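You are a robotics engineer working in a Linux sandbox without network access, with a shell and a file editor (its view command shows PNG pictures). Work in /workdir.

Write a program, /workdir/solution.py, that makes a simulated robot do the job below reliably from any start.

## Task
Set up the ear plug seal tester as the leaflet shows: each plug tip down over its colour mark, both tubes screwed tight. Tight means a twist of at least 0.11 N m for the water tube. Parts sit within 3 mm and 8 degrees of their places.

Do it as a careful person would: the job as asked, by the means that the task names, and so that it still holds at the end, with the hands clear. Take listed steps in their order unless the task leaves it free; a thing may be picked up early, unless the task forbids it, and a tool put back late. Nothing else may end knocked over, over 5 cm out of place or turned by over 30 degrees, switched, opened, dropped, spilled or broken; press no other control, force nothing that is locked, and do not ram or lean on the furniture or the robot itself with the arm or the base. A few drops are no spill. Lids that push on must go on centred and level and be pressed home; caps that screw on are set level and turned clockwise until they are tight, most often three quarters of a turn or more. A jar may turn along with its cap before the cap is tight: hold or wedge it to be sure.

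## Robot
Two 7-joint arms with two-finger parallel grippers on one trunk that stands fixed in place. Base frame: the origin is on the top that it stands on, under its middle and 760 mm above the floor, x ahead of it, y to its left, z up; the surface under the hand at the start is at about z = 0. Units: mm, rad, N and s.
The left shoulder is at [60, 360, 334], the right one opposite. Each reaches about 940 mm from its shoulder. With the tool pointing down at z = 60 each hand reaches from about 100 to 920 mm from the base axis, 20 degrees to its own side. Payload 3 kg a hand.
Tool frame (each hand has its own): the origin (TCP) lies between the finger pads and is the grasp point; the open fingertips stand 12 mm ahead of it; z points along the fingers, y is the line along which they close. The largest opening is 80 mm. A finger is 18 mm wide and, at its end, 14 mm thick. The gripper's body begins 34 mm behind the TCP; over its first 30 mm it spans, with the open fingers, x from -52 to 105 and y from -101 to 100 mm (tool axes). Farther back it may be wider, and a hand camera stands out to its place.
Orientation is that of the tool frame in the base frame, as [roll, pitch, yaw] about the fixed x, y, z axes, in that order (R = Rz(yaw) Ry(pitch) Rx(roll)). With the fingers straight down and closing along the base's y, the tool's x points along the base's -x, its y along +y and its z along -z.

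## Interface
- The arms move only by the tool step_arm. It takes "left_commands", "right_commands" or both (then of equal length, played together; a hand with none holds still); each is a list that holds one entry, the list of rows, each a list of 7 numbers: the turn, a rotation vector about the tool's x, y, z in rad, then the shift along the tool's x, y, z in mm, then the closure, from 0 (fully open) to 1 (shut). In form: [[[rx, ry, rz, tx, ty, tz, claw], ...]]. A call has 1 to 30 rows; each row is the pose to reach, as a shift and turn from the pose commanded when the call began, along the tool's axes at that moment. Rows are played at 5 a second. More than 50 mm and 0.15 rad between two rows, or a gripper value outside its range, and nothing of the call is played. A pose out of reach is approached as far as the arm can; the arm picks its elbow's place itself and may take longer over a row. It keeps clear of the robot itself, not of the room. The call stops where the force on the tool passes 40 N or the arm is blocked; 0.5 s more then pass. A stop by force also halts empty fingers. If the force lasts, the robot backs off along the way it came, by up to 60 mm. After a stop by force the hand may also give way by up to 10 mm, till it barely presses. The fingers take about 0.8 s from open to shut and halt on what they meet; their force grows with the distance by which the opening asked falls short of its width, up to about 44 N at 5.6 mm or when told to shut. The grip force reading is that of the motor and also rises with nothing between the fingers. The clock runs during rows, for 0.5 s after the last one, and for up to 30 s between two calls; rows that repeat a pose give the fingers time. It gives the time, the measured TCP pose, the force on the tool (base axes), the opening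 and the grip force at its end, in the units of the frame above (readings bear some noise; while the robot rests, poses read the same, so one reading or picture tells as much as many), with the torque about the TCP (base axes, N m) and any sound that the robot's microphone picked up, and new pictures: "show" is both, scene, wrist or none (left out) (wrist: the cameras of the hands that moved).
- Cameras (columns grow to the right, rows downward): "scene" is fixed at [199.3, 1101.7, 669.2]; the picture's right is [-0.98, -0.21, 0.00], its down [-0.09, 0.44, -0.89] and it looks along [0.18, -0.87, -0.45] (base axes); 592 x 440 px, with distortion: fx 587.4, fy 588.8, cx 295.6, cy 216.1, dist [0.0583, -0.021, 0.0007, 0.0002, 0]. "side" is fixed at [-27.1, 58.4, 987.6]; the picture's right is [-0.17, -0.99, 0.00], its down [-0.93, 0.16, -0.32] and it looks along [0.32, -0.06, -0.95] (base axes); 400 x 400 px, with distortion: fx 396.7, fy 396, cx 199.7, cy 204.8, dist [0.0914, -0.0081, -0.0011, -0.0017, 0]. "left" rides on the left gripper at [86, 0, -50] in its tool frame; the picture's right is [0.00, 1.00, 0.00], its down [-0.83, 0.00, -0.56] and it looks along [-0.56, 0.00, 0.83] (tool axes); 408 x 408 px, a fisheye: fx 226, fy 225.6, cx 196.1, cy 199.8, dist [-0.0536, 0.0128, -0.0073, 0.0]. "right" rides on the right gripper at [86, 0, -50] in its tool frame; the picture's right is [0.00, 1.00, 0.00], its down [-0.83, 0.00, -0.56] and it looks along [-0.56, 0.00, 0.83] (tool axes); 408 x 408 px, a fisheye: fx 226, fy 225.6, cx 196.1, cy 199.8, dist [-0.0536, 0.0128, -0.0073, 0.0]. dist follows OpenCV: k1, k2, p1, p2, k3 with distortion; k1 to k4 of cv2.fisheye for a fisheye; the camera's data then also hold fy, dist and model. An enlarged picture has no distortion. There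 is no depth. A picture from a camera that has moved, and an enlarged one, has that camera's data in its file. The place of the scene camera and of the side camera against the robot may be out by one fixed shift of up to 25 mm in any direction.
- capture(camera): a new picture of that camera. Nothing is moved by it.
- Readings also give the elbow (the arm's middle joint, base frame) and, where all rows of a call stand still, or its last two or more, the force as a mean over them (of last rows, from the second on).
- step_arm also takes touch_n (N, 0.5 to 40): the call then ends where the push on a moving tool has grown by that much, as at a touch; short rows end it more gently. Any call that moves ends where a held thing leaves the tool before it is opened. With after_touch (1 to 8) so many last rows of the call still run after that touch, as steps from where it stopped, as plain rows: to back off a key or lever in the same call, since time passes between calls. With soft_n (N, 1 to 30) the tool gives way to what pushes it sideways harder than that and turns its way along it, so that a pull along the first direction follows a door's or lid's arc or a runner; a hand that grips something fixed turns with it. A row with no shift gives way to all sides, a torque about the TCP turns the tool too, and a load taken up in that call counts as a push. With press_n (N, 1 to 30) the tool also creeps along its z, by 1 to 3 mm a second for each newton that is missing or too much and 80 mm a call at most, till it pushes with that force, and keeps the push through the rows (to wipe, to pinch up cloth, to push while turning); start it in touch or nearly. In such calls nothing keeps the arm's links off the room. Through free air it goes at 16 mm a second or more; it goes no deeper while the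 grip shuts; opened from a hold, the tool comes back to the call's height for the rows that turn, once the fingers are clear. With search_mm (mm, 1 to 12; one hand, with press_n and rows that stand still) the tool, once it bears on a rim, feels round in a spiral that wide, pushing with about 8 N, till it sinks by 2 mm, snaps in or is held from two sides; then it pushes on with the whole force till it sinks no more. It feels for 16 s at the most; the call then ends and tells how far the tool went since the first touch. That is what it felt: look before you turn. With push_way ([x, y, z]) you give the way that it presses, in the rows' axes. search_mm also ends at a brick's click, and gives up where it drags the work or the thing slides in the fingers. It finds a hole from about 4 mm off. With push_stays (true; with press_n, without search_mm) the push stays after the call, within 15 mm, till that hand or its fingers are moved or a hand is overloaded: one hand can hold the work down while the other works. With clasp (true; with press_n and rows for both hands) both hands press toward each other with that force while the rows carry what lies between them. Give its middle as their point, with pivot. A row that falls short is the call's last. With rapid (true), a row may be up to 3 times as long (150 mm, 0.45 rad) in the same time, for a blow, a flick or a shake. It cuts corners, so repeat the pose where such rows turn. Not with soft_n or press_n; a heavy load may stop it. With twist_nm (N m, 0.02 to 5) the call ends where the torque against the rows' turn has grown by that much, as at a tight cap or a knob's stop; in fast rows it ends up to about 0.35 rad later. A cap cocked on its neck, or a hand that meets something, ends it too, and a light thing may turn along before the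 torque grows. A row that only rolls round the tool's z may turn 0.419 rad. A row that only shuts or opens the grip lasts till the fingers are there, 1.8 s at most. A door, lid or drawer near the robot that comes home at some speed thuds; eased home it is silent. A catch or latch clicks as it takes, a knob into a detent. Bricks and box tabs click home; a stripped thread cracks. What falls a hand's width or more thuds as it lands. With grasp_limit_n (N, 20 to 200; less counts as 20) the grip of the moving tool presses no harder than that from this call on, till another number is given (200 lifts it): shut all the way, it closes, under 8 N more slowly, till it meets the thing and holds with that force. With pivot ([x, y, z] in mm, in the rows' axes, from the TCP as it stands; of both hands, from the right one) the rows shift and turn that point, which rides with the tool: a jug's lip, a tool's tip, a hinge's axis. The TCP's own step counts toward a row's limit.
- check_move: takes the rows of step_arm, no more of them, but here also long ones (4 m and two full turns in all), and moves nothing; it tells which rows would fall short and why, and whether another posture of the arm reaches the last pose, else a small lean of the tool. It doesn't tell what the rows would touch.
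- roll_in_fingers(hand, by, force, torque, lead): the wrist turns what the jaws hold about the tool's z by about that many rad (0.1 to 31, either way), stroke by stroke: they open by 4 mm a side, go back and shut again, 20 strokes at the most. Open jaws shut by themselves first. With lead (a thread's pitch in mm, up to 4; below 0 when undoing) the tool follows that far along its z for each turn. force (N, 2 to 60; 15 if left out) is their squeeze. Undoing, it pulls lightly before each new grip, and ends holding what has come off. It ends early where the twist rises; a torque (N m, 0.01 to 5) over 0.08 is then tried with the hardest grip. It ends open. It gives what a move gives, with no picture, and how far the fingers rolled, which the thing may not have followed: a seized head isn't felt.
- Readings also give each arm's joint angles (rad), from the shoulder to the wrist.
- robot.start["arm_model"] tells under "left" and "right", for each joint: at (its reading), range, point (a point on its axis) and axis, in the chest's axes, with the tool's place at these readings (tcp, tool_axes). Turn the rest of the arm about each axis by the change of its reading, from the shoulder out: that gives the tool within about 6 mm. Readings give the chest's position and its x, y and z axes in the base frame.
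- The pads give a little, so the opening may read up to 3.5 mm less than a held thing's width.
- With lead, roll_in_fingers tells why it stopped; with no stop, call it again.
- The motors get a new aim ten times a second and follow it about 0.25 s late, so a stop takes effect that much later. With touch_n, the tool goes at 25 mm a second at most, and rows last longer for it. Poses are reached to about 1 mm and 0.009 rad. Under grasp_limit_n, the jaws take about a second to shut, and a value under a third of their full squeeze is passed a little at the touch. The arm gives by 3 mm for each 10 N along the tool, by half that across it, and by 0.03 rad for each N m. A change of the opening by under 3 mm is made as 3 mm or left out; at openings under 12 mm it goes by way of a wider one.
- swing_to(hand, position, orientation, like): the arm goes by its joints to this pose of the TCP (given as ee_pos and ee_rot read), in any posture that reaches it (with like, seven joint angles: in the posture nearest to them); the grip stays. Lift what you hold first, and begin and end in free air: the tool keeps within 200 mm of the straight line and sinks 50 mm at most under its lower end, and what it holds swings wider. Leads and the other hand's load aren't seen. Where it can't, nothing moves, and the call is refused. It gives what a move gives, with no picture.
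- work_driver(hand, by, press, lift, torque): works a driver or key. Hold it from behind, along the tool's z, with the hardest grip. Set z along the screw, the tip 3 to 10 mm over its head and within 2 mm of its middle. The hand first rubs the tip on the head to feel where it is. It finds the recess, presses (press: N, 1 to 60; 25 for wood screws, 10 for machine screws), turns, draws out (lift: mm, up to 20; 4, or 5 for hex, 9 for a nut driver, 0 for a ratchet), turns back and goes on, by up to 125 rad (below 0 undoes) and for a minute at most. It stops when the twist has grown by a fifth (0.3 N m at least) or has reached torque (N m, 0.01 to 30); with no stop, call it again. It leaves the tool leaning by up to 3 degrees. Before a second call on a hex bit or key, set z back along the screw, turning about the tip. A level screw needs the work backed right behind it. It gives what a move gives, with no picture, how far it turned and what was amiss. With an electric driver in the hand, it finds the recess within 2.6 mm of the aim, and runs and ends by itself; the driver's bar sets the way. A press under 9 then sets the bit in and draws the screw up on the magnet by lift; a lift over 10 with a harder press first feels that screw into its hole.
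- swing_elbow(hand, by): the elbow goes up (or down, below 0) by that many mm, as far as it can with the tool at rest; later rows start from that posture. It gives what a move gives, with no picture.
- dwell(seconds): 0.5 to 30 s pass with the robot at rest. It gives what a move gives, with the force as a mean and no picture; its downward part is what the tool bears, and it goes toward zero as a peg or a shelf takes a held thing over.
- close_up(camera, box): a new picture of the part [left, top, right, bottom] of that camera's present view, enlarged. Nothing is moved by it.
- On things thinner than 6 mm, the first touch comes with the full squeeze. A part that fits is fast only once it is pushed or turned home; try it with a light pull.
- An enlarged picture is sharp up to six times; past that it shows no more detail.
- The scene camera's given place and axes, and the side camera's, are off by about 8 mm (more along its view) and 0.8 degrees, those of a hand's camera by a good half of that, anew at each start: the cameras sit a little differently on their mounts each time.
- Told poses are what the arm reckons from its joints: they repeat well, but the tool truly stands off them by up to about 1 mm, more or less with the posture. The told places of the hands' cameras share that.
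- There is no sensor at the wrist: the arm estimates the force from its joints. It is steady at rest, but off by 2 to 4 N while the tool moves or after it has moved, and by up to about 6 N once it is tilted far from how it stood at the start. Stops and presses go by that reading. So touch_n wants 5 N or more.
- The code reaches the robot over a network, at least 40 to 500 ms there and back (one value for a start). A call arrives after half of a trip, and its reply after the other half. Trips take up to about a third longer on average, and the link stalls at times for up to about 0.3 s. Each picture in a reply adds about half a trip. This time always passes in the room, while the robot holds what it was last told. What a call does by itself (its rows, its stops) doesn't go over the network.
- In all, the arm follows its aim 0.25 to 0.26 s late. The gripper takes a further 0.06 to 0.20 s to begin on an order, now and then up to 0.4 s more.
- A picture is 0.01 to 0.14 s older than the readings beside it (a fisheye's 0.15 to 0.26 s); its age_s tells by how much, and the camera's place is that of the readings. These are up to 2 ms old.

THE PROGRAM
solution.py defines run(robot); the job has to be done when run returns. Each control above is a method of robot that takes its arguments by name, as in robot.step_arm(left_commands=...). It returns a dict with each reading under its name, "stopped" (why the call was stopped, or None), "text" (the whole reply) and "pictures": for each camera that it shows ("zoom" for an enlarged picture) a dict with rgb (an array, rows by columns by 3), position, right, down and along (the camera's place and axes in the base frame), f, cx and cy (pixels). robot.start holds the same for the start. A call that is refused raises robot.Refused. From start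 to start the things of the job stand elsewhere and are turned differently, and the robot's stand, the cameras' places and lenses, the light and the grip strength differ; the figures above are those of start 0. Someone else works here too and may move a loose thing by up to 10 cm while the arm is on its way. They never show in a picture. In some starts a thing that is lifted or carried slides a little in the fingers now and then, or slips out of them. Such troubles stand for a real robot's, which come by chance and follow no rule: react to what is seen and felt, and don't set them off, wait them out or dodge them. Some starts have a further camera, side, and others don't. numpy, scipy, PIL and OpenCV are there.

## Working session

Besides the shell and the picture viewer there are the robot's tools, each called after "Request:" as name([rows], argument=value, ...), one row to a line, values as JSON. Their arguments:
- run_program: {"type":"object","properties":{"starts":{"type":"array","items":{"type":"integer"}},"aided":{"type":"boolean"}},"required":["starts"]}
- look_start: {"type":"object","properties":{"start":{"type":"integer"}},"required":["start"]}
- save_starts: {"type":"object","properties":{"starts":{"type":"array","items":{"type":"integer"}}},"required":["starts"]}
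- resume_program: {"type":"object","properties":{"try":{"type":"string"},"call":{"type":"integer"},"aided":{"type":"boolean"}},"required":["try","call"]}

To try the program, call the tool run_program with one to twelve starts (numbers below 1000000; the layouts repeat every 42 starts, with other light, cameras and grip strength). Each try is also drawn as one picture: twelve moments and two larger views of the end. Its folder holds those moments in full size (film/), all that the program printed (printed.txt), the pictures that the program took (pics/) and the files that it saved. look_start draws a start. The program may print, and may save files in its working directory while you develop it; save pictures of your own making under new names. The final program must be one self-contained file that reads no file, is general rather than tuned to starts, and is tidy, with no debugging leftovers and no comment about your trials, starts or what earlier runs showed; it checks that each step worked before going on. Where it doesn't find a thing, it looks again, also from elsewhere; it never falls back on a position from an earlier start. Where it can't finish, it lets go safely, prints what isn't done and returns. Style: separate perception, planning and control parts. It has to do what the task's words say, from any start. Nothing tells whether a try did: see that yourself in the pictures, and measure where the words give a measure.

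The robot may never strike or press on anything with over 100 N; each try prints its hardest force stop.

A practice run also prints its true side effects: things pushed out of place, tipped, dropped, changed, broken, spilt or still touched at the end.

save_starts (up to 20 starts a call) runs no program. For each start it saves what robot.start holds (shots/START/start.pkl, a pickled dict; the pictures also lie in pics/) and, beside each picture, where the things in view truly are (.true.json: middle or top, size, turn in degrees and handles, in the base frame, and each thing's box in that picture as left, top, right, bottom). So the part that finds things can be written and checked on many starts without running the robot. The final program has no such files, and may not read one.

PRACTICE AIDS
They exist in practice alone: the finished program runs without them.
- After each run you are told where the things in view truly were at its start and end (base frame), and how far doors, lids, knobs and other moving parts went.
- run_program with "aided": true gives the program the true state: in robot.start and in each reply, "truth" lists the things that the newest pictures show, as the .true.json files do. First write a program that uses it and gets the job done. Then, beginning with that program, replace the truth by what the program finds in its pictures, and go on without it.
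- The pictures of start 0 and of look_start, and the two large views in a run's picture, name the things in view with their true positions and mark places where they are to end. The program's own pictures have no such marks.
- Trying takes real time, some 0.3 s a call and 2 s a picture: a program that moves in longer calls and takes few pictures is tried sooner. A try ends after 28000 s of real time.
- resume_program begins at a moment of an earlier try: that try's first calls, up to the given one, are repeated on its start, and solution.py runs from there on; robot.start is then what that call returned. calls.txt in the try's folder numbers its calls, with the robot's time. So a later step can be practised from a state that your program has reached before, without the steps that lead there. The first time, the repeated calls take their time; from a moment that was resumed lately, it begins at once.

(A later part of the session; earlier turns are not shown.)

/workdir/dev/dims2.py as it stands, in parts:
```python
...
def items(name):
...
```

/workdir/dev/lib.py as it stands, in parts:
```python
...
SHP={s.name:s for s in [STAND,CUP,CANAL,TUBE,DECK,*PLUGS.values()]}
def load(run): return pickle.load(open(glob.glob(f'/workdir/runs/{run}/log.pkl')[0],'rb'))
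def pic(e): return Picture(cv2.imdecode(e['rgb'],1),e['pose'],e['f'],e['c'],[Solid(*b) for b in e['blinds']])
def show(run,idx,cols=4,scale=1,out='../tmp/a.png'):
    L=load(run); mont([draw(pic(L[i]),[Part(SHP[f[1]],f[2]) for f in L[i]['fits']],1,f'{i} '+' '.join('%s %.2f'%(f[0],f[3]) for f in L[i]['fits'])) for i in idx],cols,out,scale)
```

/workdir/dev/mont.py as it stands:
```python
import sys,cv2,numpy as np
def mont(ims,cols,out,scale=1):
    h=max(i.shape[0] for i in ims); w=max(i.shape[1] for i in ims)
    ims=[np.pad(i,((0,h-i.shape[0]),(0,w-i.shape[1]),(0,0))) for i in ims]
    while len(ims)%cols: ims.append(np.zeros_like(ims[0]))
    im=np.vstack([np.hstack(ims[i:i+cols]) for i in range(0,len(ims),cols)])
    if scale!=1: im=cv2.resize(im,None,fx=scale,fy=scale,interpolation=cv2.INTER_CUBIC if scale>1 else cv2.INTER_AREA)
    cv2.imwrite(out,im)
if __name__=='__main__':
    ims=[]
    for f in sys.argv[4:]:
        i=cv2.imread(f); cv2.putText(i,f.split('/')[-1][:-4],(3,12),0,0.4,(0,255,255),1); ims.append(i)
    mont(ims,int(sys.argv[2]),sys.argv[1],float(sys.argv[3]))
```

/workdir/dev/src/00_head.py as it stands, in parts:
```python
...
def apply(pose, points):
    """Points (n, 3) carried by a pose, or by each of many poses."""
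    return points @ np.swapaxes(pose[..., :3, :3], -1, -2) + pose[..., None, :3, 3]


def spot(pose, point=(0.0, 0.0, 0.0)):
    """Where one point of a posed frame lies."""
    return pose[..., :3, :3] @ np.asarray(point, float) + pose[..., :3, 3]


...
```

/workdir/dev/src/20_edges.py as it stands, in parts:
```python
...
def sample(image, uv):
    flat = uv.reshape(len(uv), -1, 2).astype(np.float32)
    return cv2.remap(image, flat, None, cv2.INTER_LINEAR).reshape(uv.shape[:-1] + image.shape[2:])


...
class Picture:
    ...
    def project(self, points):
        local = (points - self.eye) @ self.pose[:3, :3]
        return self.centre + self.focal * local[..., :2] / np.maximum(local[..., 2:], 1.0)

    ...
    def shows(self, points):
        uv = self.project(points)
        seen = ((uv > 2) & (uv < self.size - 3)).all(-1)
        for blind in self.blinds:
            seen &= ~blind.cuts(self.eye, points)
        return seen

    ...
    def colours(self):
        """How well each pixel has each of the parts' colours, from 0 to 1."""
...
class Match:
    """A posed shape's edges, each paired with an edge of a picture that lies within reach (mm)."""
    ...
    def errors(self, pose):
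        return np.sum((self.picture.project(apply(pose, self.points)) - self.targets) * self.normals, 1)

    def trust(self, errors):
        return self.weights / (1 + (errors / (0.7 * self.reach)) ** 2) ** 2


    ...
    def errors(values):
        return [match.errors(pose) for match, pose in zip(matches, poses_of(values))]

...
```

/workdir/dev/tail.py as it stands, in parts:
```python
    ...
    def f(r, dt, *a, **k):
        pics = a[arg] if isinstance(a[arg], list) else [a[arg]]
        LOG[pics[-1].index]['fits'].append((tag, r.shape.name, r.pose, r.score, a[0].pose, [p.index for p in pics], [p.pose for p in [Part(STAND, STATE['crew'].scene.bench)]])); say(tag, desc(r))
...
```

```bash
cd /workdir/runs/015_start43; cut -c1-200 log.txt | tail -n +151 | grep -v " loc " ; echo; cd ../015_start46; cut -c1-200 log.txt | grep -v " loc " | sed 's/the force on the tool changed.*//'
```

```text
409 475 SURVEY 5/5 cpu 6
409 475 PLAN right ear canal final lean -0 [ 0.  0. 29.] open 44 cost 0.9/1.8 cpu 0
415 490 PLAN right ear canal final lean -0 [ 0.  0. 29.] open 44 cost -0.4/0.6 cpu 0
419 496    step_ r {'grasp_limit_n': 30} [500.4, -134.5, 28.8] [-0.7, -0.5, 0.3] [0.23, -0.06, 0.05] 24.9 q7 -0.26 []
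424 503 tester deck [297.4   0.3  76.8] t0 r0.56 | err [ 0.4  0.3 -0.2] t0 #206 yaw 0.3
425 503 held ear canal [297.1 -33.6 136.7] t2 r0.60 | err [ 0.1  1.4 -0.3] t1 #207
425 503 SETBACK the ear canal has shifted too far in the fingers
428 511    step_ r {'touch_n': 6} [500.4, -134.8, 48.8] [0.0, -0.3, -0.5] [0.09, 0.02, 0.11] 24.9 q7 -0.29 []
429 514    step_ r {'touch_n': 6} [499.8, -134.9, 28.6] [-0.7, -0.7, 1.1] [0.21, -0.06, 0.26] 24.9 q7 -0.28 ['stopped in row 12 (right hand): the force on the tool changed by as much as was asked; the
436 524 tester deck [297.5   0.1  77. ] t0 r0.66 | err [0.5 0.1 0. ] t0 #208 yaw 0.1
437 524 seat ear canal [293.  -35.4  83.4] t15 r0.00 | err [ -4.  -69.4   1.4] t0 #209
453 527 SURVEY 5/5 cpu 6
453 527 PLAN right ear canal final lean -0 [ 0.  0. 29.] open 44 cost 0.7/1.8 cpu 0
459 542 PLAN right ear canal final lean -0 [ 0.  0. 29.] open 44 cost -0.5/0.6 cpu 0
463 548    step_ r {'grasp_limit_n': 30} [500.1, -135.7, 29.4] [-0.2, -0.3, 0.4] [0.27, 0.29, 0.02] 24.7 q7 -0.27 []
468 556 tester deck [296.5  -0.1  76.8] t0 r0.60 | err [-0.5 -0.1 -0.2] t0 #226 yaw 0.2
469 556 held ear canal [298.  -34.5 136.9] t1 r0.65 | err [-0.  -0.5 -0.1] t1 #227
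469 556 SETBACK the ear canal has shifted too far in the fingers
472 566    step_ r {'touch_n': 6} [499.7, -136.0, 48.3] [0.0, -0.4, -0.2] [0.08, 0.2, 0.11] 24.1 q7 -0.30 []
473 569    step_ r {'touch_n': 6} [500.5, -135.2, 29.4] [-1.1, -0.7, 0.8] [0.37, -0.1, 0.0] 24.1 q7 -0.29 ['stopped in row 12 (right hand): the force on the tool changed by as much as was asked; the c
480 579 tester deck [297.3  -0.3  77. ] t0 r0.65 | err [ 0.3 -0.3 -0. ] t0 #228 yaw 0.3
481 579 seat ear canal [292.3 -34.8  89.7] t23 r0.00 | err [ -4.7 -68.8   7.7] t0 #229
497 582 SURVEY 5/5 cpu 6
497 582 PLAN right ear canal final lean -0 [ 0.  0. 29.] open 44 cost 0.8/2.0 cpu 0
503 597 PLAN right ear canal final lean -0 [ 0.  0. 29.] open 44 cost -0.5/0.6 cpu 0
507 603    step_ r {'grasp_limit_n': 30} [501.3, -134.6, 29.0] [0.1, -0.2, 0.2] [0.04, -0.11, 0.21] 23.9 q7 -0.27 []
512 609 tester deck [297.4  -0.3  76.9] t0 r0.56 | err [ 0.4 -0.3 -0.1] t0 #246 yaw 0.4
513 609 held ear canal [298.  -33.9 136.7] t2 r0.60 | err [-0.   1.1 -0.3] t0 #247
513 609 SETBACK the ear canal has shifted too far in the fingers
516 617    step_ r {'touch_n': 6} [501.3, -135.3, 49.8] [0.2, 0.3, 0.2] [0.16, 0.29, 0.04] 23.9 q7 -0.29 []
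517 620    step_ r {'touch_n': 6} [500.7, -135.3, 28.7] [-0.3, 0.2, 0.8] [0.1, 0.0, 0.05] 23.8 q7 -0.28 ['stopped in row 12 (right hand): the force on the tool changed by as much as was asked; the com

15 23 cal left ('yellow', 'black') [297.1   0.1   9. ]
28 45 cal right ('yellow', 'black') [296.9  -0.6   9. ]
65 79 SURVEY 9/9 cpu 17
65 79 PLAN right drip cup final lean -0 [ 0.  0. 34.] open 54 cost 0.4/1.0 cpu 3
72 108 PLAN right drip cup final lean -0 [ 0.  0. 34.] open 54 cost -1.0/-0.4 cpu 0
76 116    step_ r {'grasp_limit_n': 30} [318.0, 295.8, 42.9] [-0.3, 0.8, 0.3] [-0.23, -0.01, 0.17] 35.3 q7 -0.81 []
81 126 tester stand [297.7  -0.8  47. ] t0 r0.60 | err [ 3.7 -0.8 -0. ] t0 #42 yaw -0.3
82 126 held drip cup [297.4  32.5 116.3] t2 r0.41 | err [ 0.4 -2.5 -1.7] t0 #43
85 133 tester stand [298.   -1.1  46.9] t0 r0.44 | err [ 4.  -1.1 -0.1] t0 #44 yaw -0.4
86 133 held drip cup [297.9  34.   51.7] t1 r0.47 | err [ 0.9 -2.  -1.3] t2 #45
88 138    step_ r {'touch_n': 6} [297.6, 34.7, 54.8] [-0.5, -2.1, -0.5] [0.2, -0.14, 0.06] 35.3 q7 -3.07 ['stopped in row 5 (right hand): 
89 140    step_ r {'press_n': 6} [297.6, 34.1, 52.4] [-0.4, -5.6, 6.9] [0.05, -0.07, 0.13] 35.3 q7 -3.06 []
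93 146 tester stand [298.2  -1.1  46.9] t0 r0.55 | err [ 4.2 -1.1 -0.1] t0 #46 yaw -0.4
94 146 seat drip cup [298.3  32.9  38.5] t1 r0.49 | err [ 1.3 -1.1  0.5] t0 #47
94 146 PLAN right drip cup final lean -0 [ 0.  0. 34.] open 54 cost 0.2/0.6 cpu 2
101 160 PLAN right drip cup final lean -0 [ 0.  0. 34.] open 54 cost -1.0/-0.6 cpu 0
105 168    step_ r {'grasp_limit_n': 30} [301.4, 235.6, 41.1] [-1.0, -0.8, 2.6] [0.16, -0.3, 0.09] 35.7 q7 -1.94 []
110 176 tester stand [296.9  -1.3  47. ] t0 r0.59 | err [ 2.9 -1.3 -0. ] t0 #50 yaw -0.3
111 176 held drip cup [296.4 -35.6 119.2] t3 r0.45 | err [-1.6 -0.6 -0.8] t1 #51
114 183 tester stand [296.9  -1.7  46.8] t0 r0.50 | err [ 2.9 -1.7 -0.2] t0 #52 yaw -0.3
115 183 held drip cup [296.6 -35.2  51.4] t0 r0.53 | err [-1.4 -1.2 -0.6] t2 #53
117 188    step_ r {'touch_n': 6} [297.8, -34.6, 51.2] [1.0, -0.6, 2.0] [0.19, -0.09, 0.22] 35.7 q7 -1.36 ['stopped in row 7 (right hand): 
118 191    step_ r {'press_n': 6} [297.9, -34.5, 51.1] [-0.3, -1.4, 7.2] [0.1, -0.1, 0.22] 35.7 q7 -1.35 []
122 196 tester stand [296.7  -1.6  46.9] t0 r0.55 | err [ 2.7 -1.6 -0.1] t0 #54 yaw -0.3
123 196 seat drip cup [296.4 -34.9  37.4] t2 r0.46 | err [-1.6 -0.9 -0.6] t0 #55
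123 196 PLAN right deck final lean -0 [ 0.  34.  23.4] open 46 cost 0.6/4.7 cpu 4
131 215 PLAN right deck final lean 26 [ 0.  34.  26.1] open 46 cost 0.3/5.5 cpu 1
138 230 PLAN right deck final lean 14 [ 0.  34.  25.2] open 46 cost -0.9/3.7 cpu 1
142 239    step_ r {'grasp_limit_n': 200} [193.7, 154.5, 30.4] [0.9, 0.5, -0.1] [0.2, 0.13, 0.23] 27.3 q7 -1.72 []
147 247 tester stand [297.8  -1.4  47. ] t0 r0.59 | err [ 3.8 -1.4  0. ] t0 #60 yaw -0.1
148 247 held deck [297.2 -71.2 130.9] t1 r0.13 | err [ 0.2 -1.2 -1.1] t1 #61
148 247 SETBACK the deck sits in the fingers in an unknown way
151 256    step_ r {'touch_n': 6} [193.8, 154.5, 51.2] [1.7, -1.0, -1.0] [0.3, 0.01, 0.04] 26.9 q7 -1.71 []
152 259    step_ r {'touch_n': 6} [194.1, 155.0, 32.8] [0.7, -2.0, 1.3] [0.3, 0.0, 0.12] 26.9 q7 -1.73 ['stopped in row 12 (right hand): 
158 272 tester stand [297.1  -0.3  46.9] t0 r0.65 | err [ 3.1 -0.3 -0.1] t0 #62 yaw -0.1
159 272 seat deck [294.    0.4  74.7] t9 r0.00 | err [  99.  -121.6   57.7] t14 #63
189 300 SURVEY 7/7 cpu 10
189 300 PLAN right deck final lean -0 [ 0.  34.  23.4] open 46 cost 0.9/4.9 cpu 3
196 324 PLAN right deck final lean 0 [ 0.  34.  25.2] open 46 cost 0.4/5.5 cpu 1
204 339 PLAN right deck final lean -0 [ 0.  34.  23.4] open 46 cost 0.4/4.5 cpu 1
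212 353 PLAN right deck final lean -0 [ 0.  34.  23.4] open 46 cost -0.8/3.3 cpu 0
216 362    step_ r {'grasp_limit_n': 200} [195.5, 156.6, 31.4] [0.9, 0.3, 0.0] [-0.18, 0.05, 0.02] 27.3 q7 -3.32 []
222 373 tester stand [297.2  -1.4  47.1] t0 r0.62 | err [ 3.2 -1.4  0.1] t0 #95 yaw -0.3
223 373 held deck [247.2 -49.7 128.3] t1 r0.38 | err [ 0.2 -1.7 -0.7] t2 #96
226 379 held deck [297.   -2.  104.8] t0 r0.46 | err [ 0.  -2.  -0.2] t2 #97
228 383    step_ r {'touch_n': 6} [298.2, -34.9, 107.8] [0.7, -1.1, 0.1] [0.03, 0.05, 0.12] 27.3 q7 -1.38 ['stopped in row 5 (right hand): 
229 385    step_ r {'press_n': 12} [298.0, -35.4, 91.5] [-0.3, -1.2, 1.5] [0.25, -0.11, 0.09] 27.3 q7 -1.35 []
233 390 tester stand [275.9  -0.4  47. ] t0 r0.12 | err [-18.1  -0.4  -0. ] t0 #98 yaw -0.3
234 390 seat deck [296.9  -1.4  76.2] t1 r0.62 | err [-0.1 -1.4 -0.8] t0 #99
234 390 PLAN right ear canal final lean -0 [ 0.  0. 29.] open 44 cost 0.2/1.1 cpu 1
240 403 PLAN right ear canal final lean -0 [ 0.  0. 29.] open 44 cost -1.0/-0.1 cpu 0
244 411    step_ r {'grasp_limit_n': 30} [492.4, -155.8, 29.4] [0.2, -0.1, 0.7] [0.08, -0.04, 0.2] 25.2 q7 -0.17 []
249 420 tester deck [296.2  -0.1  76.7] t0 r0.54 | err [-0.8 -0.1 -0.3] t0 #102 yaw 0.1
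250 420 held ear canal [296.1  34.3 135.5] t2 r0.53 | err [ 0.1  0.3 -0.5] t1 #103
250 420 SETBACK the ear canal has shifted too far in the fingers
253 429    step_ r {'touch_n': 6} [492.6, -155.7, 49.1] [-0.3, -2.0, 0.3] [0.2, -0.1, 0.35] 25.2 q7 -0.19 []
254 432    step_ r {'touch_n': 6} [492.7, -154.7, 29.3] [1.5, 0.1, 1.2] [0.18, 0.06, 0.03] 25.2 q7 -0.20 ['stopped in row 12 (right hand): 
261 445 tester deck [296.7   0.4  76.8] t0 r0.57 | err [-0.3  0.4 -0.2] t0 #104 yaw 0.2
262 445 seat ear canal [291.6  34.4  82.4] t2 r0.00 | err [-201.4  187.4   67.4] t0 #105
279 450 SURVEY 6/6 cpu 6
279 450 PLAN right ear canal final lean -0 [ 0.  0. 29.] open 44 cost 0.2/1.1 cpu 1
285 475 PLAN right ear canal final lean -0 [ 0.  0. 29.] open 44 cost -1.0/-0.1 cpu 0
289 483    step_ r {'grasp_limit_n': 30} [492.7, -153.1, 29.0] [1.2, -1.7, 0.2] [0.15, 0.01, 0.14] 25.2 q7 -0.09 []
294 491 tester deck [296.7  -1.   76.7] t0 r0.62 | err [-0.3 -1.  -0.3] t0 #123 yaw 0.1
295 491 held ear canal [296.2  33.7 135.9] t3 r0.51 | err [-0.8 -0.3 -1.1] t0 #124
295 491 SETBACK the ear canal has shifted too far in the fingers
298 500    step_ r {'touch_n': 6} [492.1, -153.1, 48.6] [-0.7, -1.7, -1.9] [0.22, -0.27, 0.26] 25.2 q7 -0.09 []
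299 504    step_ r {'touch_n': 6} [492.5, -153.1, 28.9] [1.0, 0.0, 0.9] [0.11, -0.08, 0.33] 25.2 q7 -0.09 ['stopped in row 13 (right hand): 
306 515 tester deck [296.6   0.3  76.8] t0 r0.56 | err [-0.4  0.3 -0.2] t0 #125 yaw 0.2
307 515 seat ear canal [291.4  34.5  89.2] t23 r0.00 | err [-200.6  186.5   74.2] t0 #126
350 553 SURVEY 6/6 cpu 9
350 553 PLAN right ear canal final lean -0 [ 0.  0. 29.] open 44 cost 0.3/1.3 cpu 1
356 571 PLAN right ear canal final lean -0 [ 0.  0. 29.] open 44 cost -1.0/0.1 cpu 0
360 580    step_ r {'grasp_limit_n': 30} [491.1, -152.1, 28.5] [-0.1, 1.0, 0.6] [0.02, -0.18, 0.28] 25.2 q7 -0.21 []
363 586    swing r {} [467.5, -114.7, 130.6] [-0.5, -0.8, -0.5] [0.24, -0.39, 0.04] 2.8 q7 0.15 ['heard: thud', 'stopped (right hand): the held thing left the tool; the commanded pose is now the measu
363 586 SETBACK the ear canal slipped out of the fingers
368 593 tester deck [296.8  -0.   76.9] t0 r0.58 | err [-0.2 -0.  -0.1] t0 #164 yaw 0.2
369 593 seat ear canal [291.5  33.8  83.3] t4 r0.00 | err [-181.5  127.8   71.3] t81 #165
412 632 SURVEY 6/6 cpu 9
412 632 PLAN left ear canal final lean -0 [ 0.  0. 29.] open 44 cost 0.4/1.4 cpu 1
419 655 PLAN left ear canal final lean -0 [ 0.  0. 29.] open 44 cost -1.0/0.0 cpu 0
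423 663    step_ l {'grasp_limit_n': 30} [295.6, -279.5, 38.0] [1.0, -1.3, 0.4] [0.45, 0.04, 0.03] 24.8 q7 -0.26 []
428 671 tester deck [297.5   1.2  76.7] t0 r0.48 | err [ 0.5  1.2 -0.3] t0 #203 yaw 0.2
429 671 held ear canal [296.6  33.8 136.4] t0 r0.68 | err [-0.4 -0.2 -0.6] t1 #204
432 676 tester deck [297.4   1.3  76.8] t0 r0.30 | err [ 0.4  1.3 -0.2] t0 #205 yaw 0.2
433 676 held ear canal [297.   35.  111.4] t0 r0.69 | err [-0.  -0.  -0.6] t0 #206
435 681    step_ l {'touch_n': 6} [298.1, 34.9, 113.8] [0.0, -1.0, -0.6] [0.44, 0.12, 0.01] 24.8 q7 -1.41 ['stopped in row 6 (left hand): 
436 683    step_ l {'press_n': 28} [298.0, 35.2, 99.4] [0.5, -1.4, 1.8] [0.44, 0.1, 0.07] 24.8 q7 -1.39 ['stops so far: 1, the hardest at 40 N', 'stopped in row 4 (left hand): the force on the tool pa
437 684    step_ l {} [297.9, 35.3, 99.4] [0.7, -1.1, 1.3] [0.42, 0.1, 0.06] 24.8 q7 -1.39 ['stops so far: 1, the hardest at 40 N']
438 687    step_ l {'press_n': 28} [298.1, 35.0, 99.1] [-4.5, 6.8, 29.3] [0.7, 0.34, 0.05] 25.2 q7 -1.39 ['stops so far: 1, the hardest at 40 N']
439 688    step_ l {} [298.0, 35.0, 99.3] [-0.5, 0.7, 7.2] [0.5, 0.18, 0.08] 24.8 q7 -1.39 ['stops so far: 1, the hardest at 40 N']
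440 690    step_ l {} [297.8, 35.1, 99.4] [1.0, -1.0, -0.2] [0.34, 0.08, 0.02] 38.1 q7 -1.39 ['stops so far: 1, the hardest at 40 N']
441 692    step_ l {} [297.6, 35.1, 125.2] [1.1, -1.0, -0.1] [0.32, 0.03, -0.06] 38.1 q7 -1.42 ['stops so far: 1, the hardest at 40 N']
442 692 tester deck [297.8   0.7  76.9] t0 r0.00 | err [-0.2  0.7 -0.1] t0 #207 yaw 0.2
443 692 seat ear canal [297.4  34.7  81.6] t0 r0.63 | err [-0.6 -0.3 -0.4] t0 #208
443 692 PLAN right ear canal [297.7 174.9  18.9] lean 90 [10.  0. 15.] open 67 cost 3.3/16.7 cpu 14
444 709    step_ r {} [300.2, -389.9, 579.5] [1.2, -0.7, 0.7] [0.31, -0.11, 0.01] 67.2 q7 -0.10 ['stops so far: 1, the hardest at 40 N']
445 712    swing l {} [299.5, 389.7, 580.2] [2.4, -1.1, 0.4] [0.39, 0.24, -0.01] 38.1 q7 -0.10 ['stops so far: 1, the hardest at 40 N']
446 715    swing r {} [413.7, -288.1, 349.3] [1.5, -2.2, 1.6] [0.25, 0.01, 0.09] 67.2 q7 0.76 ['stops so far: 1, the hardest at 40 N']
447 717    swing r {} [478.8, -104.8, 118.3] [1.8, -1.3, -0.4] [0.22, -0.15, 0.04] 67.2 q7 1.64 ['stops so far: 1, the hardest at 40 N']
448 719    step_ r {} [477.3, -105.5, 118.5] [2.6, -0.7, 0.7] [0.13, -0.05, 0.13] 67.2 q7 1.64 ['stops so far: 1, the hardest at 40 N']
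450 724    step_ r {'touch_n': 7} [479.8, -105.5, 50.3] [0.5, 0.0, 1.4] [0.0, -0.16, 0.26] 67.2 q7 1.54 ['stops so far: 1, the hardest at 40 N']
451 724 SETBACK no ear canal was found within reach
452 734    step_ r {} [485.9, -117.1, 92.9] [0.1, -0.1, -1.9] [0.03, -0.11, -0.09] 67.2 q7 1.58 ['stops so far: 1, the hardest at 40 N']
453 735    step_ r {} [485.7, -117.0, 118.6] [0.0, -0.4, -0.1] [0.09, -0.07, -0.05] 67.2 q7 1.62 ['stops so far: 1, the hardest at 40 N']
454 737    swing r {} [485.9, -116.4, 239.4] [0.6, -1.0, -1.2] [0.25, -0.16, 0.08] 67.2 q7 1.76 ['stops so far: 1, the hardest at 40 N']
455 739    swing r {} [273.1, -32.0, 217.2] [1.0, -2.5, -0.8] [0.43, -0.22, 0.02] 67.2 q7 0.88 ['stops so far: 1, the hardest at 40 N']
456 741    step_ r {} [273.3, -33.4, 216.7] [0.4, -1.8, -1.6] [0.3, -0.19, 0.03] 67.2 q7 0.89 ['stops so far: 1, the hardest at 40 N']
457 741 tester deck [296.9   0.2  76.9] t0 r0.60 | err [-1.1  0.2 -0.1] t0 #211 yaw -0.2
458 741 seat ear canal [291.4 -34.   83.7] t4 r0.00 | err [ -6.6 -69.    1.7] t0 #212
459 744    swing r {} [359.2, -215.6, 289.8] [0.2, 1.2, 1.4] [0.11, -0.11, 0.12] 67.2 q7 0.26 ['stops so far: 1, the hardest at 40 N']
460 746    step_ r {} [359.5, -215.4, 289.7] [0.4, 1.4, 1.6] [0.09, -0.11, 0.12] 67.2 q7 0.26 ['stops so far: 1, the hardest at 40 N']
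475 761    swing r {} [299.3, -390.0, 580.2] [1.6, 0.1, -1.2] [0.1, -0.03, 0.04] 67.2 q7 -0.10 ['stops so far: 1, the hardest at 40 N']
476 764    swing l {} [359.8, 214.0, 289.6] [-0.1, -1.0, 2.3] [0.42, -0.05, 0.11] 38.1 q7 0.26 ['stops so far: 1, the hardest at 40 N']
477 765    step_ l {} [361.1, 214.7, 290.1] [-0.5, -0.6, 0.9] [0.37, -0.09, 0.1] 38.1 q7 0.25 ['stops so far: 1, the hardest at 40 N']
489 776    swing l {} [299.9, 390.4, 580.7] [2.7, -1.2, 1.6] [0.31, 0.22, -0.05] 38.1 q7 -0.10 ['stops so far: 1, the hardest at 40 N']
490 780    swing r {} [449.9, -107.7, 289.6] [-0.5, -1.6, -0.2] [0.26, -0.22, -0.04] 67.2 q7 -0.64 ['stops so far: 1, the hardest at 40 N']
491 782    step_ r {} [449.7, -107.7, 290.5] [-0.5, -1.9, -1.0] [0.17, -0.1, -0.1] 67.2 q7 -0.64 ['stops so far: 1, the hardest at 40 N']
501 782 SURVEY 5/5 cpu 11
501 782 PLAN right ear canal [297.7 174.9  18.9] lean 90 [10.  0. 15.] open 67 cost 6.3/19.7 cpu 16
502 806    step_ r {} [449.8, -107.8, 290.5] [-0.6, -2.2, -1.0] [0.19, -0.12, -0.1] 67.2 q7 -0.64 ['stops so far: 1, the hardest at 40 N']
502 806 NOROUTE [1.26, 0.05, -0.53, 2.11, -0.38, 1.44, -0.64] [0.51, 0.23, -0.01, 2.41, 0.57, 0.58, 1.6] [125.4  59.1] [20.   9.2]
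502 806 SETBACK the arm found no clear way
503 810    swing r {} [272.6, -33.4, 217.3] [1.5, -2.3, -1.7] [0.55, -0.05, -0.09] 67.2 q7 0.89 ['stops so far: 1, the hardest at 40 N']
504 811    step_ r {} [272.7, -34.3, 216.4] [1.4, -1.1, -1.0] [0.37, -0.03, 0.01] 67.2 q7 0.88 ['stops so far: 1, the hardest at 40 N']
505 811 tester deck [297.4  -0.   76.9] t0 r0.58 | err [-0.6 -0.  -0.1] t0 #248 yaw -0.2
506 811 seat ear canal [291.7 -34.4  83.8] t4 r0.00 | err [ -6.3 -69.4   1.8] t0 #249
507 815    swing r {} [359.7, -216.2, 289.7] [-0.1, -1.3, 0.5] [0.31, -0.04, 0.08] 67.2 q7 0.26 ['stops so far: 1, the hardest at 40 N']
508 816    step_ r {} [359.3, -215.0, 289.5] [0.1, -2.2, 0.8] [0.36, -0.09, -0.01] 67.2 q7 0.26 ['stops so far: 1, the hardest at 40 N']
522 832    swing r {} [300.9, -390.1, 580.0] [1.4, 0.6, -2.0] [-0.15, 0.07, -0.05] 67.2 q7 -0.10 ['stops so far: 1, the hardest at 40 N']
523 834    swing l {} [360.6, 213.5, 290.0] [-0.5, -2.5, 0.8] [0.44, -0.06, 0.01] 38.1 q7 0.26 ['stops so far: 1, the hardest at 40 N']
524 836    step_ l {} [360.1, 215.1, 289.6] [-0.6, -1.9, 2.3] [0.46, -0.1, -0.05] 38.1 q7 0.26 ['stops so far: 1, the hardest at 40 N']
538 850    swing l {} [300.0, 389.8, 580.3] [2.2, -1.4, 0.8] [0.51, 0.17, 0.09] 38.1 q7 -0.10 ['stops so far: 1, the hardest at 40 N']
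539 854    swing r {} [449.4, -107.7, 289.8] [0.0, 0.8, -1.8] [0.06, -0.28, 0.08] 67.2 q7 -0.64 ['stops so far: 1, the hardest at 40 N']
540 855    step_ r {} [450.1, -108.7, 289.5] [-0.9, 1.5, -2.4] [-0.16, -0.18, 0.08] 67.2 q7 -0.64 ['stops so far: 1, the hardest at 40 N']
552 855 SURVEY 5/5 cpu 13
552 855 PLAN right ear canal [297.7 174.9  18.9] lean 90 [10.  0. 15.] open 67 cost 9.3/22.7 cpu 16
553 883    step_ r {} [450.1, -108.7, 289.5] [-1.0, 1.4, -2.2] [-0.16, -0.2, 0.08] 67.2 q7 -0.64 ['stops so far: 1, the hardest at 40 N']
553 883 NOROUTE [1.28, 0.06, -0.55, 2.11, -0.38, 1.44, -0.64] [0.51, 0.23, -0.01, 2.4, 0.57, 0.58, 1.6] [125.3  59. ] [20.   9.1]
553 883 SETBACK the arm found no clear way
554 886    swing r {} [273.0, -34.6, 217.4] [2.7, -0.2, 0.2] [0.34, 0.08, 0.21] 67.2 q7 0.89 ['stops so far: 1, the hardest at 40 N']
555 888    step_ r {} [272.7, -33.6, 216.3] [2.2, -0.5, 0.2] [0.33, 0.06, 0.27] 67.2 q7 0.89 ['stops so far: 1, the hardest at 40 N']
556 888 tester deck [297.4   0.2  76.9] t0 r0.56 | err [-0.6  0.2 -0.1] t0 #288 yaw -0.1
557 888 seat ear canal [291.4 -34.   83.7] t2 r0.00 | err [ -6.6 -69.    1.7] t0 #289
558 891    swing r {} [359.6, -215.8, 290.0] [2.6, -0.9, 0.7] [0.28, 0.05, -0.1] 67.2 q7 0.26 ['stops so far: 1, the hardest at 40 N']
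559 893    step_ r {} [359.6, -215.6, 289.9] [1.6, -0.3, 0.5] [0.26, -0.08, -0.06] 67.2 q7 0.26 ['stops so far: 1, the hardest at 40 N']
574 908    swing r {} [299.5, -390.4, 580.4] [1.1, 1.1, -1.3] [0.06, -0.06, 0.05] 67.2 q7 -0.10 ['stops so far: 1, the hardest at 40 N']
575 911    swing l {} [360.1, 214.4, 289.6] [-0.4, -1.1, 1.8] [0.45, -0.02, 0.0] 38.1 q7 0.26 ['stops so far: 1, the hardest at 40 N']
576 913    step_ l {} [359.9, 214.6, 290.6] [-0.6, -0.8, 1.6] [0.35, -0.03, -0.08] 38.1 q7 0.26 ['stops so far: 1, the hardest at 40 N']
589 925    swing l {} [301.2, 389.4, 579.4] [2.1, -0.2, 1.2] [0.13, 0.15, 0.05] 38.1 q7 -0.10 ['stops so far: 1, the hardest at 40 N']
590 928    swing r {} [449.3, -107.8, 290.3] [1.0, -0.7, -0.4] [0.29, 0.01, -0.02] 67.2 q7 -0.64 ['stops so far: 1, the hardest at 40 N']
591 930    step_ r {} [449.8, -108.4, 290.3] [0.8, -0.2, 0.7] [0.25, -0.01, 0.02] 67.2 q7 -0.64 ['stops so far: 1, the hardest at 40 N']
602 930 SURVEY 5/5 cpu 10
602 930 SETBACK no ear canal was found within reach
603 956    swing r {} [300.3, -390.1, 580.0] [2.4, 0.8, -3.4] [0.04, 0.11, -0.16] 67.2 q7 -0.10 ['stops so far: 1, the hardest at 40 N']
```

```bash
cd /workdir/runs; grep -il canal 00*/printed.txt 01*/printed.txt; for r in 006_start1 007_start1 008_start1 009_start1 010_start1; do echo == $r; wc -l $r/printed.txt; done; grep -n -i -A12 "canal" 007_start1/printed.txt | cut -c1-170 | head -70
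```

```text
006_start1/printed.txt
009_start1/printed.txt
010_start1/printed.txt
011_start0/printed.txt
011_start2/printed.txt
011_start33/printed.txt
011_start9/printed.txt
014_start43/printed.txt
014_start46/printed.txt
014_start47/printed.txt
014_start75/printed.txt
015_start43/printed.txt
015_start46/printed.txt
== 006_start1
31 006_start1/printed.txt
== 007_start1
12 007_start1/printed.txt
== 008_start1
53 008_start1/printed.txt
== 009_start1
77 009_start1/printed.txt
== 010_start1
75 010_start1/printed.txt
```

```bash
cd /workdir/runs; cut -c1-170 009_start1/printed.txt | grep -n -i -B1 -A3 "canal" | head -50; echo; cut -c1-190 010_start1/printed.txt | head -75
```

```text
14-[([297.0, 0.0, 77.0], -90.0, 0)]
15:GO grip model ear canal t=37.5 None p=[ 394.2 -249.    38.9] err=[-0.6  0.  -0.4 -0.1 -0.2  0.1] F=[-1.1  1.2  0. ] T=[-0.01 -0.11  0.04] gap=0.0 gf=19.6 []
16-GO lift t=38.7 None p=[ 393.5 -248.9  129. ] err=[ 1.6 -2.   1.6  0.2  0.5  0. ] F=[-1.6  0.4 -0.4] T=[-0.04 -0.1  -0.05] gap=0.0 gf=19.9 []
17-[([499.0, -135.0, 15.0], 57.0, 0), ([392.0, -194.0, 24.0], 30.0, 0)]
18-[([499.0, -135.0, 15.0], 57.0, 0), ([392.0, -194.0, 24.0], 30.0, 0)]

swing None dq 1.21 dt 2.7 wall 1.7 qerr [-0.76 -0.    0.76  0.   -0.02  0.    0.01] [-3.6  4.  -1.6  0.5 -0.1  0.3] []
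GO grip model ear canal t=44.4 p=[ 391.5 -194.2   42.1] e=[ 0.5 -0.2 -0.1] F=[-0.6  0.7  0.2] T=[-0.02 -0.04  0.12] gap=24.5 gf=18.2 []
GO lift t=45.6 p=[ 391.3 -194.4  131.6] e=[ 0.7 -0.4  0.4] F=[-0.3  0.5 -1.7] T=[-0.09  0.02  0.07] gap=24.2 gf=17.8 []
[[499, -135, 15, 57, 0], [392, -195, 113, 16, 1]]
[[499, -135, 15, 57, 0], [392, -194, 113, 16, 1]]
GO over t=49.6 p=[296.5 -33.9 123.1] e=[ 0.3  0.4 -0.1] F=[-0.4  1.4  0.5] T=[-0.08 -0.07  0.14] gap=24.5 gf=18.1 []
[[499, -135, 15, 57, 0], [297, -33, 105, 61, 1]]
GO insert t=51.1 p=[296.6 -33.8 118.7] e=[  0.1   0.4 -21.7] F=[-0.3  1.5  1.3] T=[-0.02 -0.13  0.03] gap=24.5 gf=17.6 ['stopped in row 4 (right hand): the force on the tool changed by as mu
[[499, -135, 15, 57, 0], [297, -33, 101, 61, 1]]
GO press t=53.5 p=[296.8 -33.9 118.4] e=[-0.1 -0.2  0.3] F=[-0.7  0.7  4.2] T=[-0.01 -0.1   0.  ] gap=24.5 gf=17.9 []
[[499, -135, 15, 57, 0], [298, -33, 100, 61, 1]] [[297, 0, 77, -90, 0]]
GO press t=55.8 p=[296.9 -34.  113.8] e=[-0.  -0.1  4.6] F=[-0.6 -0.4  0.4] T=[ 0.03 -0.08 -0.02] gap=24.2 gf=17.9 []
[[499, -135, 15, 57, 0], [297, -33, 96, 61, 1]] [[297, 0, 77, -90, 0]]
GO press t=58.2 p=[297.1 -33.6  99.1] e=[-0.4  0.2 14.7] F=[-8.6 -8.1 29.3] T=[-0.02 -0.22  0.06] gap=24.5 gf=18.1 []
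[[499, -135, 15, 57, 0], [298, -33, 82, 61, 0]] [[297, 0, 77, -90, 0]]
GO open t=59.9 p=[297.2 -33.7  99.1] e=[-0.  -0.1 -0. ] F=[-1.8  0.4  0.6] T=[ 0.05 -0.12  0.03] gap=44.2 gf=0.1 []
GO up t=60.8 p=[297.  -34.2 149.8] e=[ 0.5 -0.4  9.3] F=[-0.9  1.  -0.7] T=[ 0.08 -0.04  0.08] gap=44.2 gf=0.0 []
[[499, -135, 15, 57, 0], [298, -33, 82, 61, 0]]
GO grip test ear plug t=69.0 p=[ 376.8 -342.4   39.6] e=[ 0.2 -0.4  0.4] F=[-0.6  1.1  1.1] T=[-0.09 -0.1   0.16] gap=4.5 gf=19.4 []
GO lift t=70.1 p=[ 376.9 -341.6  129.5] e=[0.1 0.4 0.5] F=[-1.1 -0.5  0.7] T=[ 0.06 -0.05  0.03] gap=4.5 gf=19.3 []
[[200, -217, 15, 132, 0], [377, -342, 114, -11, 0]]
[[200, -217, 15, 132, 0], [377, -342, 114, -11, 0]]
GO over t=74.2 p=[296.5 -34.3 131.3] e=[ 0.5  0.3 -0.3] F=[-0.6 -0.6 -0.8] T=[0.13 0.03 0.03] gap=4.5 gf=19.7 []
[[200, -217, 15, 132, 0], [297, -34, 116, 49, 0]]
GO step t=77.3 p=[297.3 -34.  118.9] e=[-0.2 -0.3  0.1] F=[-0.2  0.9  1.1] T=[-0.15 -0.14  0.03] gap=4.5 gf=19.1 []
[[200, -217, 15, 132, 0], [298, -34, 103, 49, 0]]
GO step t=78.6 p=[297.2 -34.2 117.1] e=[ 0.1 -0.3 -0.1] F=[-1.2 -0.4  0.4] T=[ 0.09 -0.16  0.03] gap=4.5 gf=19.1 []
[[200, -217, 15, 132, 0], [297, -34, 102, 49, 0]]
GO step t=80.0 p=[297.3 -34.  115.1] e=[-0.2 -0.3 -0.1] F=[-1.2  0.5 -0.1] T=[ 0.12 -0.18 -0.01] gap=4.5 gf=19.2 []
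[[200, -217, 15, 132, 0], [297, -34, 99, 49, 0]]
GO step t=81.4 p=[297.2 -34.3 113.1] e=[ 0.2 -0.3 -0.1] F=[-2.   0.2  0.5] T=[ 0.01 -0.25  0.  ] gap=4.5 gf=20.0 []
[[200, -217, 15, 132, 0], [297, -34, 97, 49, 0]]
GO step t=82.7 p=[297.2 -34.  111. ] e=[-0.1 -0.2  0. ] F=[-1.9 -0.1  0.4] T=[-0.02 -0.14  0.02] gap=4.5 gf=19.1 []
[[200, -217, 15, 132, 0], [297, -34, 95, 49, 0]]
GO step t=84.1 p=[297.3 -33.8 110.7] e=[-0.3 -0.2 -1.7] F=[-2.3 -1.2  6.3] T=[-0.04 -0.17  0.02] gap=4.5 gf=19.7 []
[[200, -217, 15, 132, 0], [298, -34, 95, 49, 0]]
GO step t=85.4 p=[297.5 -33.6 110.6] e=[-0.6 -0.2 -3.6] F=[-2.7 -1.6  8.9] T=[-0.06 -0.15  0.01] gap=4.5 gf=19.5 []
[[200, -217, 15, 132, 0], [298, -34, 95, 49, 0]]
GO step t=86.8 p=[297.5 -33.3 110.4] e=[-0.9 -0.1 -5.4] F=[-1.7 -1.2 15.9] T=[-0.05 -0.15 -0.01] gap=4.5 gf=19.4 []
[[200, -217, 15, 132, 0], [298, -33, 95, 49, 1]]
GO step t=88.2 p=[297.7 -33.2 110.4] e=[-1.  -0.2 -7.4] F=[-2.1 -2.3 18.7] T=[-0.04 -0.13 -0.01] gap=4.5 gf=18.8 []
[[200, -217, 15, 132, 0], [298, -33, 95, 49, 1]]
GO step t=89.5 p=[298.2 -32.8 109.5] e=[-1.6 -0.4 -8.5] F=[-2.3 -3.1 22.9] T=[-0.02 -0.06 -0.02] gap=4.5 gf=19.2 []
[[200, -217, 15, 132, 0], [298, -33, 95, 49, 1]]
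GO open t=91.6 p=[298.1 -32.8 109.6] e=[ 0.   0.1 -0.1] F=[0.  0.3 1.6] T=[ 0.14 -0.07  0.15] gap=23.5 gf=0.1 []
GO up t=92.6 p=[296.6 -33.9 161.1] e=[1.8 0.8 8.4] F=[ 0.   0.4 -0.3] T=[ 0.08 -0.03 -0.01] gap=23.5 gf=0.1 []
[[200, -217, 15, 132, 0], [298, -33, 95, 49, 0]]
GO grip water tube t=98.3 p=[ 331.7 -145.7   70. ] e=[-0.   0.4  0. ] F=[-0.4  0.7  1.2] T=[ 0.02 -0.04 -0.04] gap=33.0 gf=37.8 []
GO lift t=99.5 p=[ 331.7 -145.7  160.5] e=[-0.   0.4 -0.5] F=[ 0.8  0.9 -0.9] T=[-0.11  0.12 -0.01] gap=33.0 gf=36.7 []
[[332, -146, 137, 6, 0], [308, -297, 46, 110, 0]]
[[332, -146, 137, 6, 0], [308, -297, 46, 110, 0]]
GO over t=102.6 p=[296.9 -34.3 179.8] e=[ 0.3 -0.1  0.2] F=[-0.4  1.4  0.1] T=[ 0.01 -0.02  0.03] gap=33.0 gf=37.1 []
[[297, -34, 156, 21, 0], [308, -297, 46, 110, 0]]
GO insert t=107.2 p=[296.8 -34.5 143.7] e=[ 0.5 -0.1 -9.7] F=[-0.7  1.2  2.1] T=[-0.08 -0.02  0.15] gap=33.0 gf=37.3 ['stopped in row 20 (right hand): the force on the tool changed by as muc
[[297, -34, 120, 21, 0], [308, -297, 46, 110, 0]]
[-3.53  2.19]
GO shut t=113.0 p=[296.7 -33.8 143.3] e=[ 0.6 -0.3  0.4] F=[-1.7  1.   0.7] T=[-0.01 -0.15  0.12] gap=33.2 gf=37.0 []
TURN t=116.4 p=[296.6 -34.3 141.7] e=[-0.  0.  0.] F=[-1.2  2.7  0. ] T=[-0.15 -0.2   0.06] gap=33.2 gf=37.0 [] [[297, -35, 119, 77, 0], [308, -297, 46, 110, 0]] [ 0.67 -0.05  0.28  2.72  0.
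[-5.46  0.26]
GO shut t=123.4 p=[296.6 -33.9 141.7] e=[ 0.4 -0.1 -0. ] F=[0.4 0.  1.1] T=[ 0.02 -0.02  0.02] gap=33.5 gf=36.6 []
TURN t=126.8 p=[296.8 -34.2 140.2] e=[ 0. -0.  0.] F=[-0.6  1.4 -0.1] T=[-0.03  0.03  0.08] gap=33.5 gf=36.6 [] [[297, -35, 117, 132, 0], [308, -297, 46, 110, 0]] [ 0.58 -0.05  0.37  2.72  0
[-5.47  0.25]
GO shut t=133.5 p=[297.3 -33.7 139.9] e=[0.6 0.3 0.3] F=[-1.2  0.8 -0.5] T=[-0.04 -0.13  0.04] gap=33.5 gf=37.0 []
TURN t=136.9 p=[296.9 -34.1 138.4] e=[ 0.  0. -0.] F=[-1.3  1.   0.8] T=[-0.04 -0.16  0.04] gap=33.5 gf=37.6 [] [[297, -34, 115, -173, 0], [308, -297, 46, 110, 0]] [ 0.52 -0.04  0.43  2.72  
[-5.45  0.27]
GO shut t=143.2 p=[296.9 -33.6 138.5] e=[ 0.5 -0.2 -0.1] F=[-0.6  0.6  0.6] T=[ 0.12 -0.13 -0.02] gap=33.2 gf=37.0 []
TURN t=146.3 p=[297.2 -33.9 137.7] e=[0. 0. 0.] F=[-0.6  2.3 -0.4] T=[-0.15 -0.02 -0.01] gap=33.5 gf=37.0 ['stopped in row 9 (right hand): the torque grew by the amount asked; the commanded 
t=158.4 p=[296.9 -34.  137.4] e=[ 0. -0.  0.] F=[ 0.8 -0.3  0.1] T=[0.14 0.14 0.02] gap=51.5 gf=0.1 ['fingers rolled: 0.035', 'strokes: 2', 'stopped: the twist at the wrist rose to the torqu
t=172.0 p=[296.7 -33.9 137.4] e=[-0. -0.  0.] F=[-1.5  0.2  1.6] T=[ 0.16 -0.16  0.03] gap=51.5 gf=0.0 ['fingers rolled: 0.192', 'strokes: 2', 'stopped: the twist at the wrist rose to the to
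GO up t=172.9 p=[296.4 -33.7 197.2] e=[0.  0.4 0.2] F=[-0.7  1.2 -0.1] T=[ 0.01 -0.16 -0.04] gap=51.5 gf=0.1 []
[[297, -34, 114, 20, 0], [308, -297, 46, 110, 0]] [[296, 0, 47, -93, 0]] [[299, 0, 77, -93, 0]]
GO grip drip cup t=184.4 p=[302.2 328.7  45.8] e=[0.2 0.3 0.2] F=[ 0.8 -0.9  1. ] T=[0.2  0.   0.09] gap=35.5 gf=17.6 []
GO lift t=185.7 p=[302.1 329.4 136.4] e=[ 0.1 -0.4 -0.4] F=[ 1.7 -0.5 -0.1] T=[ 0.03  0.15 -0.07] gap=35.5 gf=17.4 []
[[302, 329, 120, -4, 0], [240, 287, 29, 158, 0]]
[[302, 330, 120, -4, 0], [240, 287, 29, 158, 0]]
```

```bash
cd /workdir/dev; cat lib.py; export OMP_NUM_THREADS=1; python -c "
from lib import *
show('015_start46',[60,61,96,97,205,206,207,208],4)"
```

```text
import glob,pickle,os,time,sys
for _f in sorted(glob.glob('/workdir/dev/src/*.py')): exec(compile(open(_f).read(),_f,'exec'))
np.set_printoptions(precision=2,suppress=True,linewidth=170)
cv2.setNumThreads(1)
from mont import mont
def draw(pic,items,k=1,txt=''):
    im=cv2.resize(np.ascontiguousarray(pic.rgb[:,:,::-1]),None,fx=k,fy=k,interpolation=cv2.INTER_CUBIC)
    for n,p in enumerate(items):
        m=Match(p.shape,p.pose,pic,0.7); tr=m.trust(m.errors(p.pose))/np.maximum(m.plain,1e-3)
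        for u,t in zip((pic.project(apply(p.pose,m.points))+0.5)*k-0.5,tr): cv2.circle(im,(int(u[0]*16),int(u[1]*16)),16,(0,255,0) if t>0.3 else (0,0,255),-1,cv2.LINE_AA,4)
    for i,t in enumerate(txt.split('\n')): cv2.putText(im,t,(3,16+18*i),0,0.6,(0,255,255),1,cv2.LINE_AA)
    return im
def mk(e,mount=MOUNT):
    p=e['pic']; return Picture(p['rgb'],e['tool']@mount,p['f'],(p['cx'],p['cy']),[s.moved(e['tool']) for s in hand_solids(e['gap'])[:5]])
def tilt(p): return np.degrees(angle_between(p.axis,Z))
SHP={s.name:s for s in [STAND,CUP,CANAL,TUBE,DECK,*PLUGS.values()]}
def load(run): return pickle.load(open(glob.glob(f'/workdir/runs/{run}/log.pkl')[0],'rb'))
def pic(e): return Picture(cv2.imdecode(e['rgb'],1),e['pose'],e['f'],e['c'],[Solid(*b) for b in e['blinds']])
def show(run,idx,cols=4,scale=1,out='../tmp/a.png'):
    L=load(run); mont([draw(pic(L[i]),[Part(SHP[f[1]],f[2]) for f in L[i]['fits']],1,f'{i} '+' '.join('%s %.2f'%(f[0],f[3]) for f in L[i]['fits'])) for i in idx],cols,out,scale)
```

View /workdir/tmp/a.png

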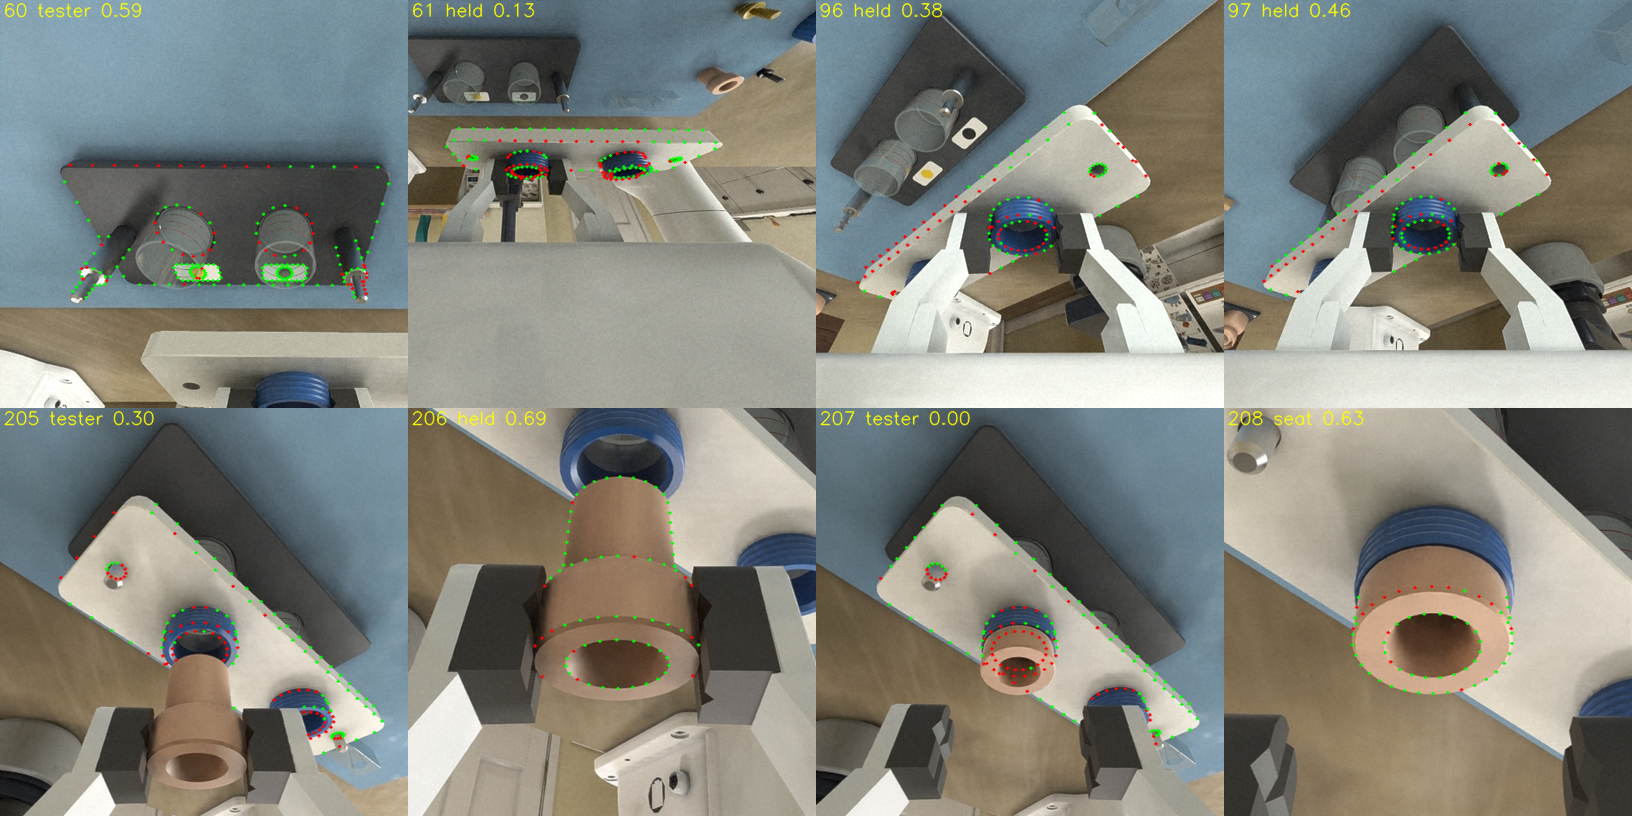

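```bash
cd /workdir/dev; export OMP_NUM_THREADS=1; python - <<'E'
from lib import *
L=load('015_start46')
for i in (61,205,207):
    e=L[i]; p=pic(e); f=e['fits'][0]; sh=SHP[f[1]]
    m=Match(sh,f[2],p,.7); print(i,'edge %.2f'%(m.trust(m.errors(f[2])).sum()/m.plain.sum()),[(c,round(float(sample(p.colours()[c],p.project(q:=apply(f[2],pts))[p.shows(q)]).mean()),2)) for c,pts in sh.colours.items()])
last={}
for i,e in enumerate(L):
    T=sorted([tuple(t['centre'])+(t['turn'],) for t in e['truth'] if t['name']=='water tube' and t['centre'][1]>-250])
    if T and T!=last: print(i,e['call'],T,spot(e['tool'])); last=T
print(L[5]['truth'][0])
E
grep -n "loc ear canal" ../runs/015_start46/log.txt | sed -n '30,60p' | grep -v "r0.2" | cut -c1-120
```

```text
61 edge 0.44 [('blue', 0.26), ('white', 0.92)]
205 edge 0.44 [('blue', 0.42), ('white', 0.92)]
207 edge 0.43 [('blue', 0.0), ('white', 1.0)]
235:571 893 loc ear canal [472.8 -94.9  12. ] t82 r0.77 | err [-0.2 -0.9 -0. ] t81 #301
242:587 913 loc ear canal [297.4  35.7  82.3] t4 r0.69 | err [-0.6  0.7  0.3] t0 #314
243:588 913 loc ear canal [472.4 -93.9  12. ] t82 r0.58 | err [-0.6  0.1 -0. ] t81 #315Traceback (most recent call last):
  File "<stdin>", line 8, in <module>
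KeyError: 'turn'
```

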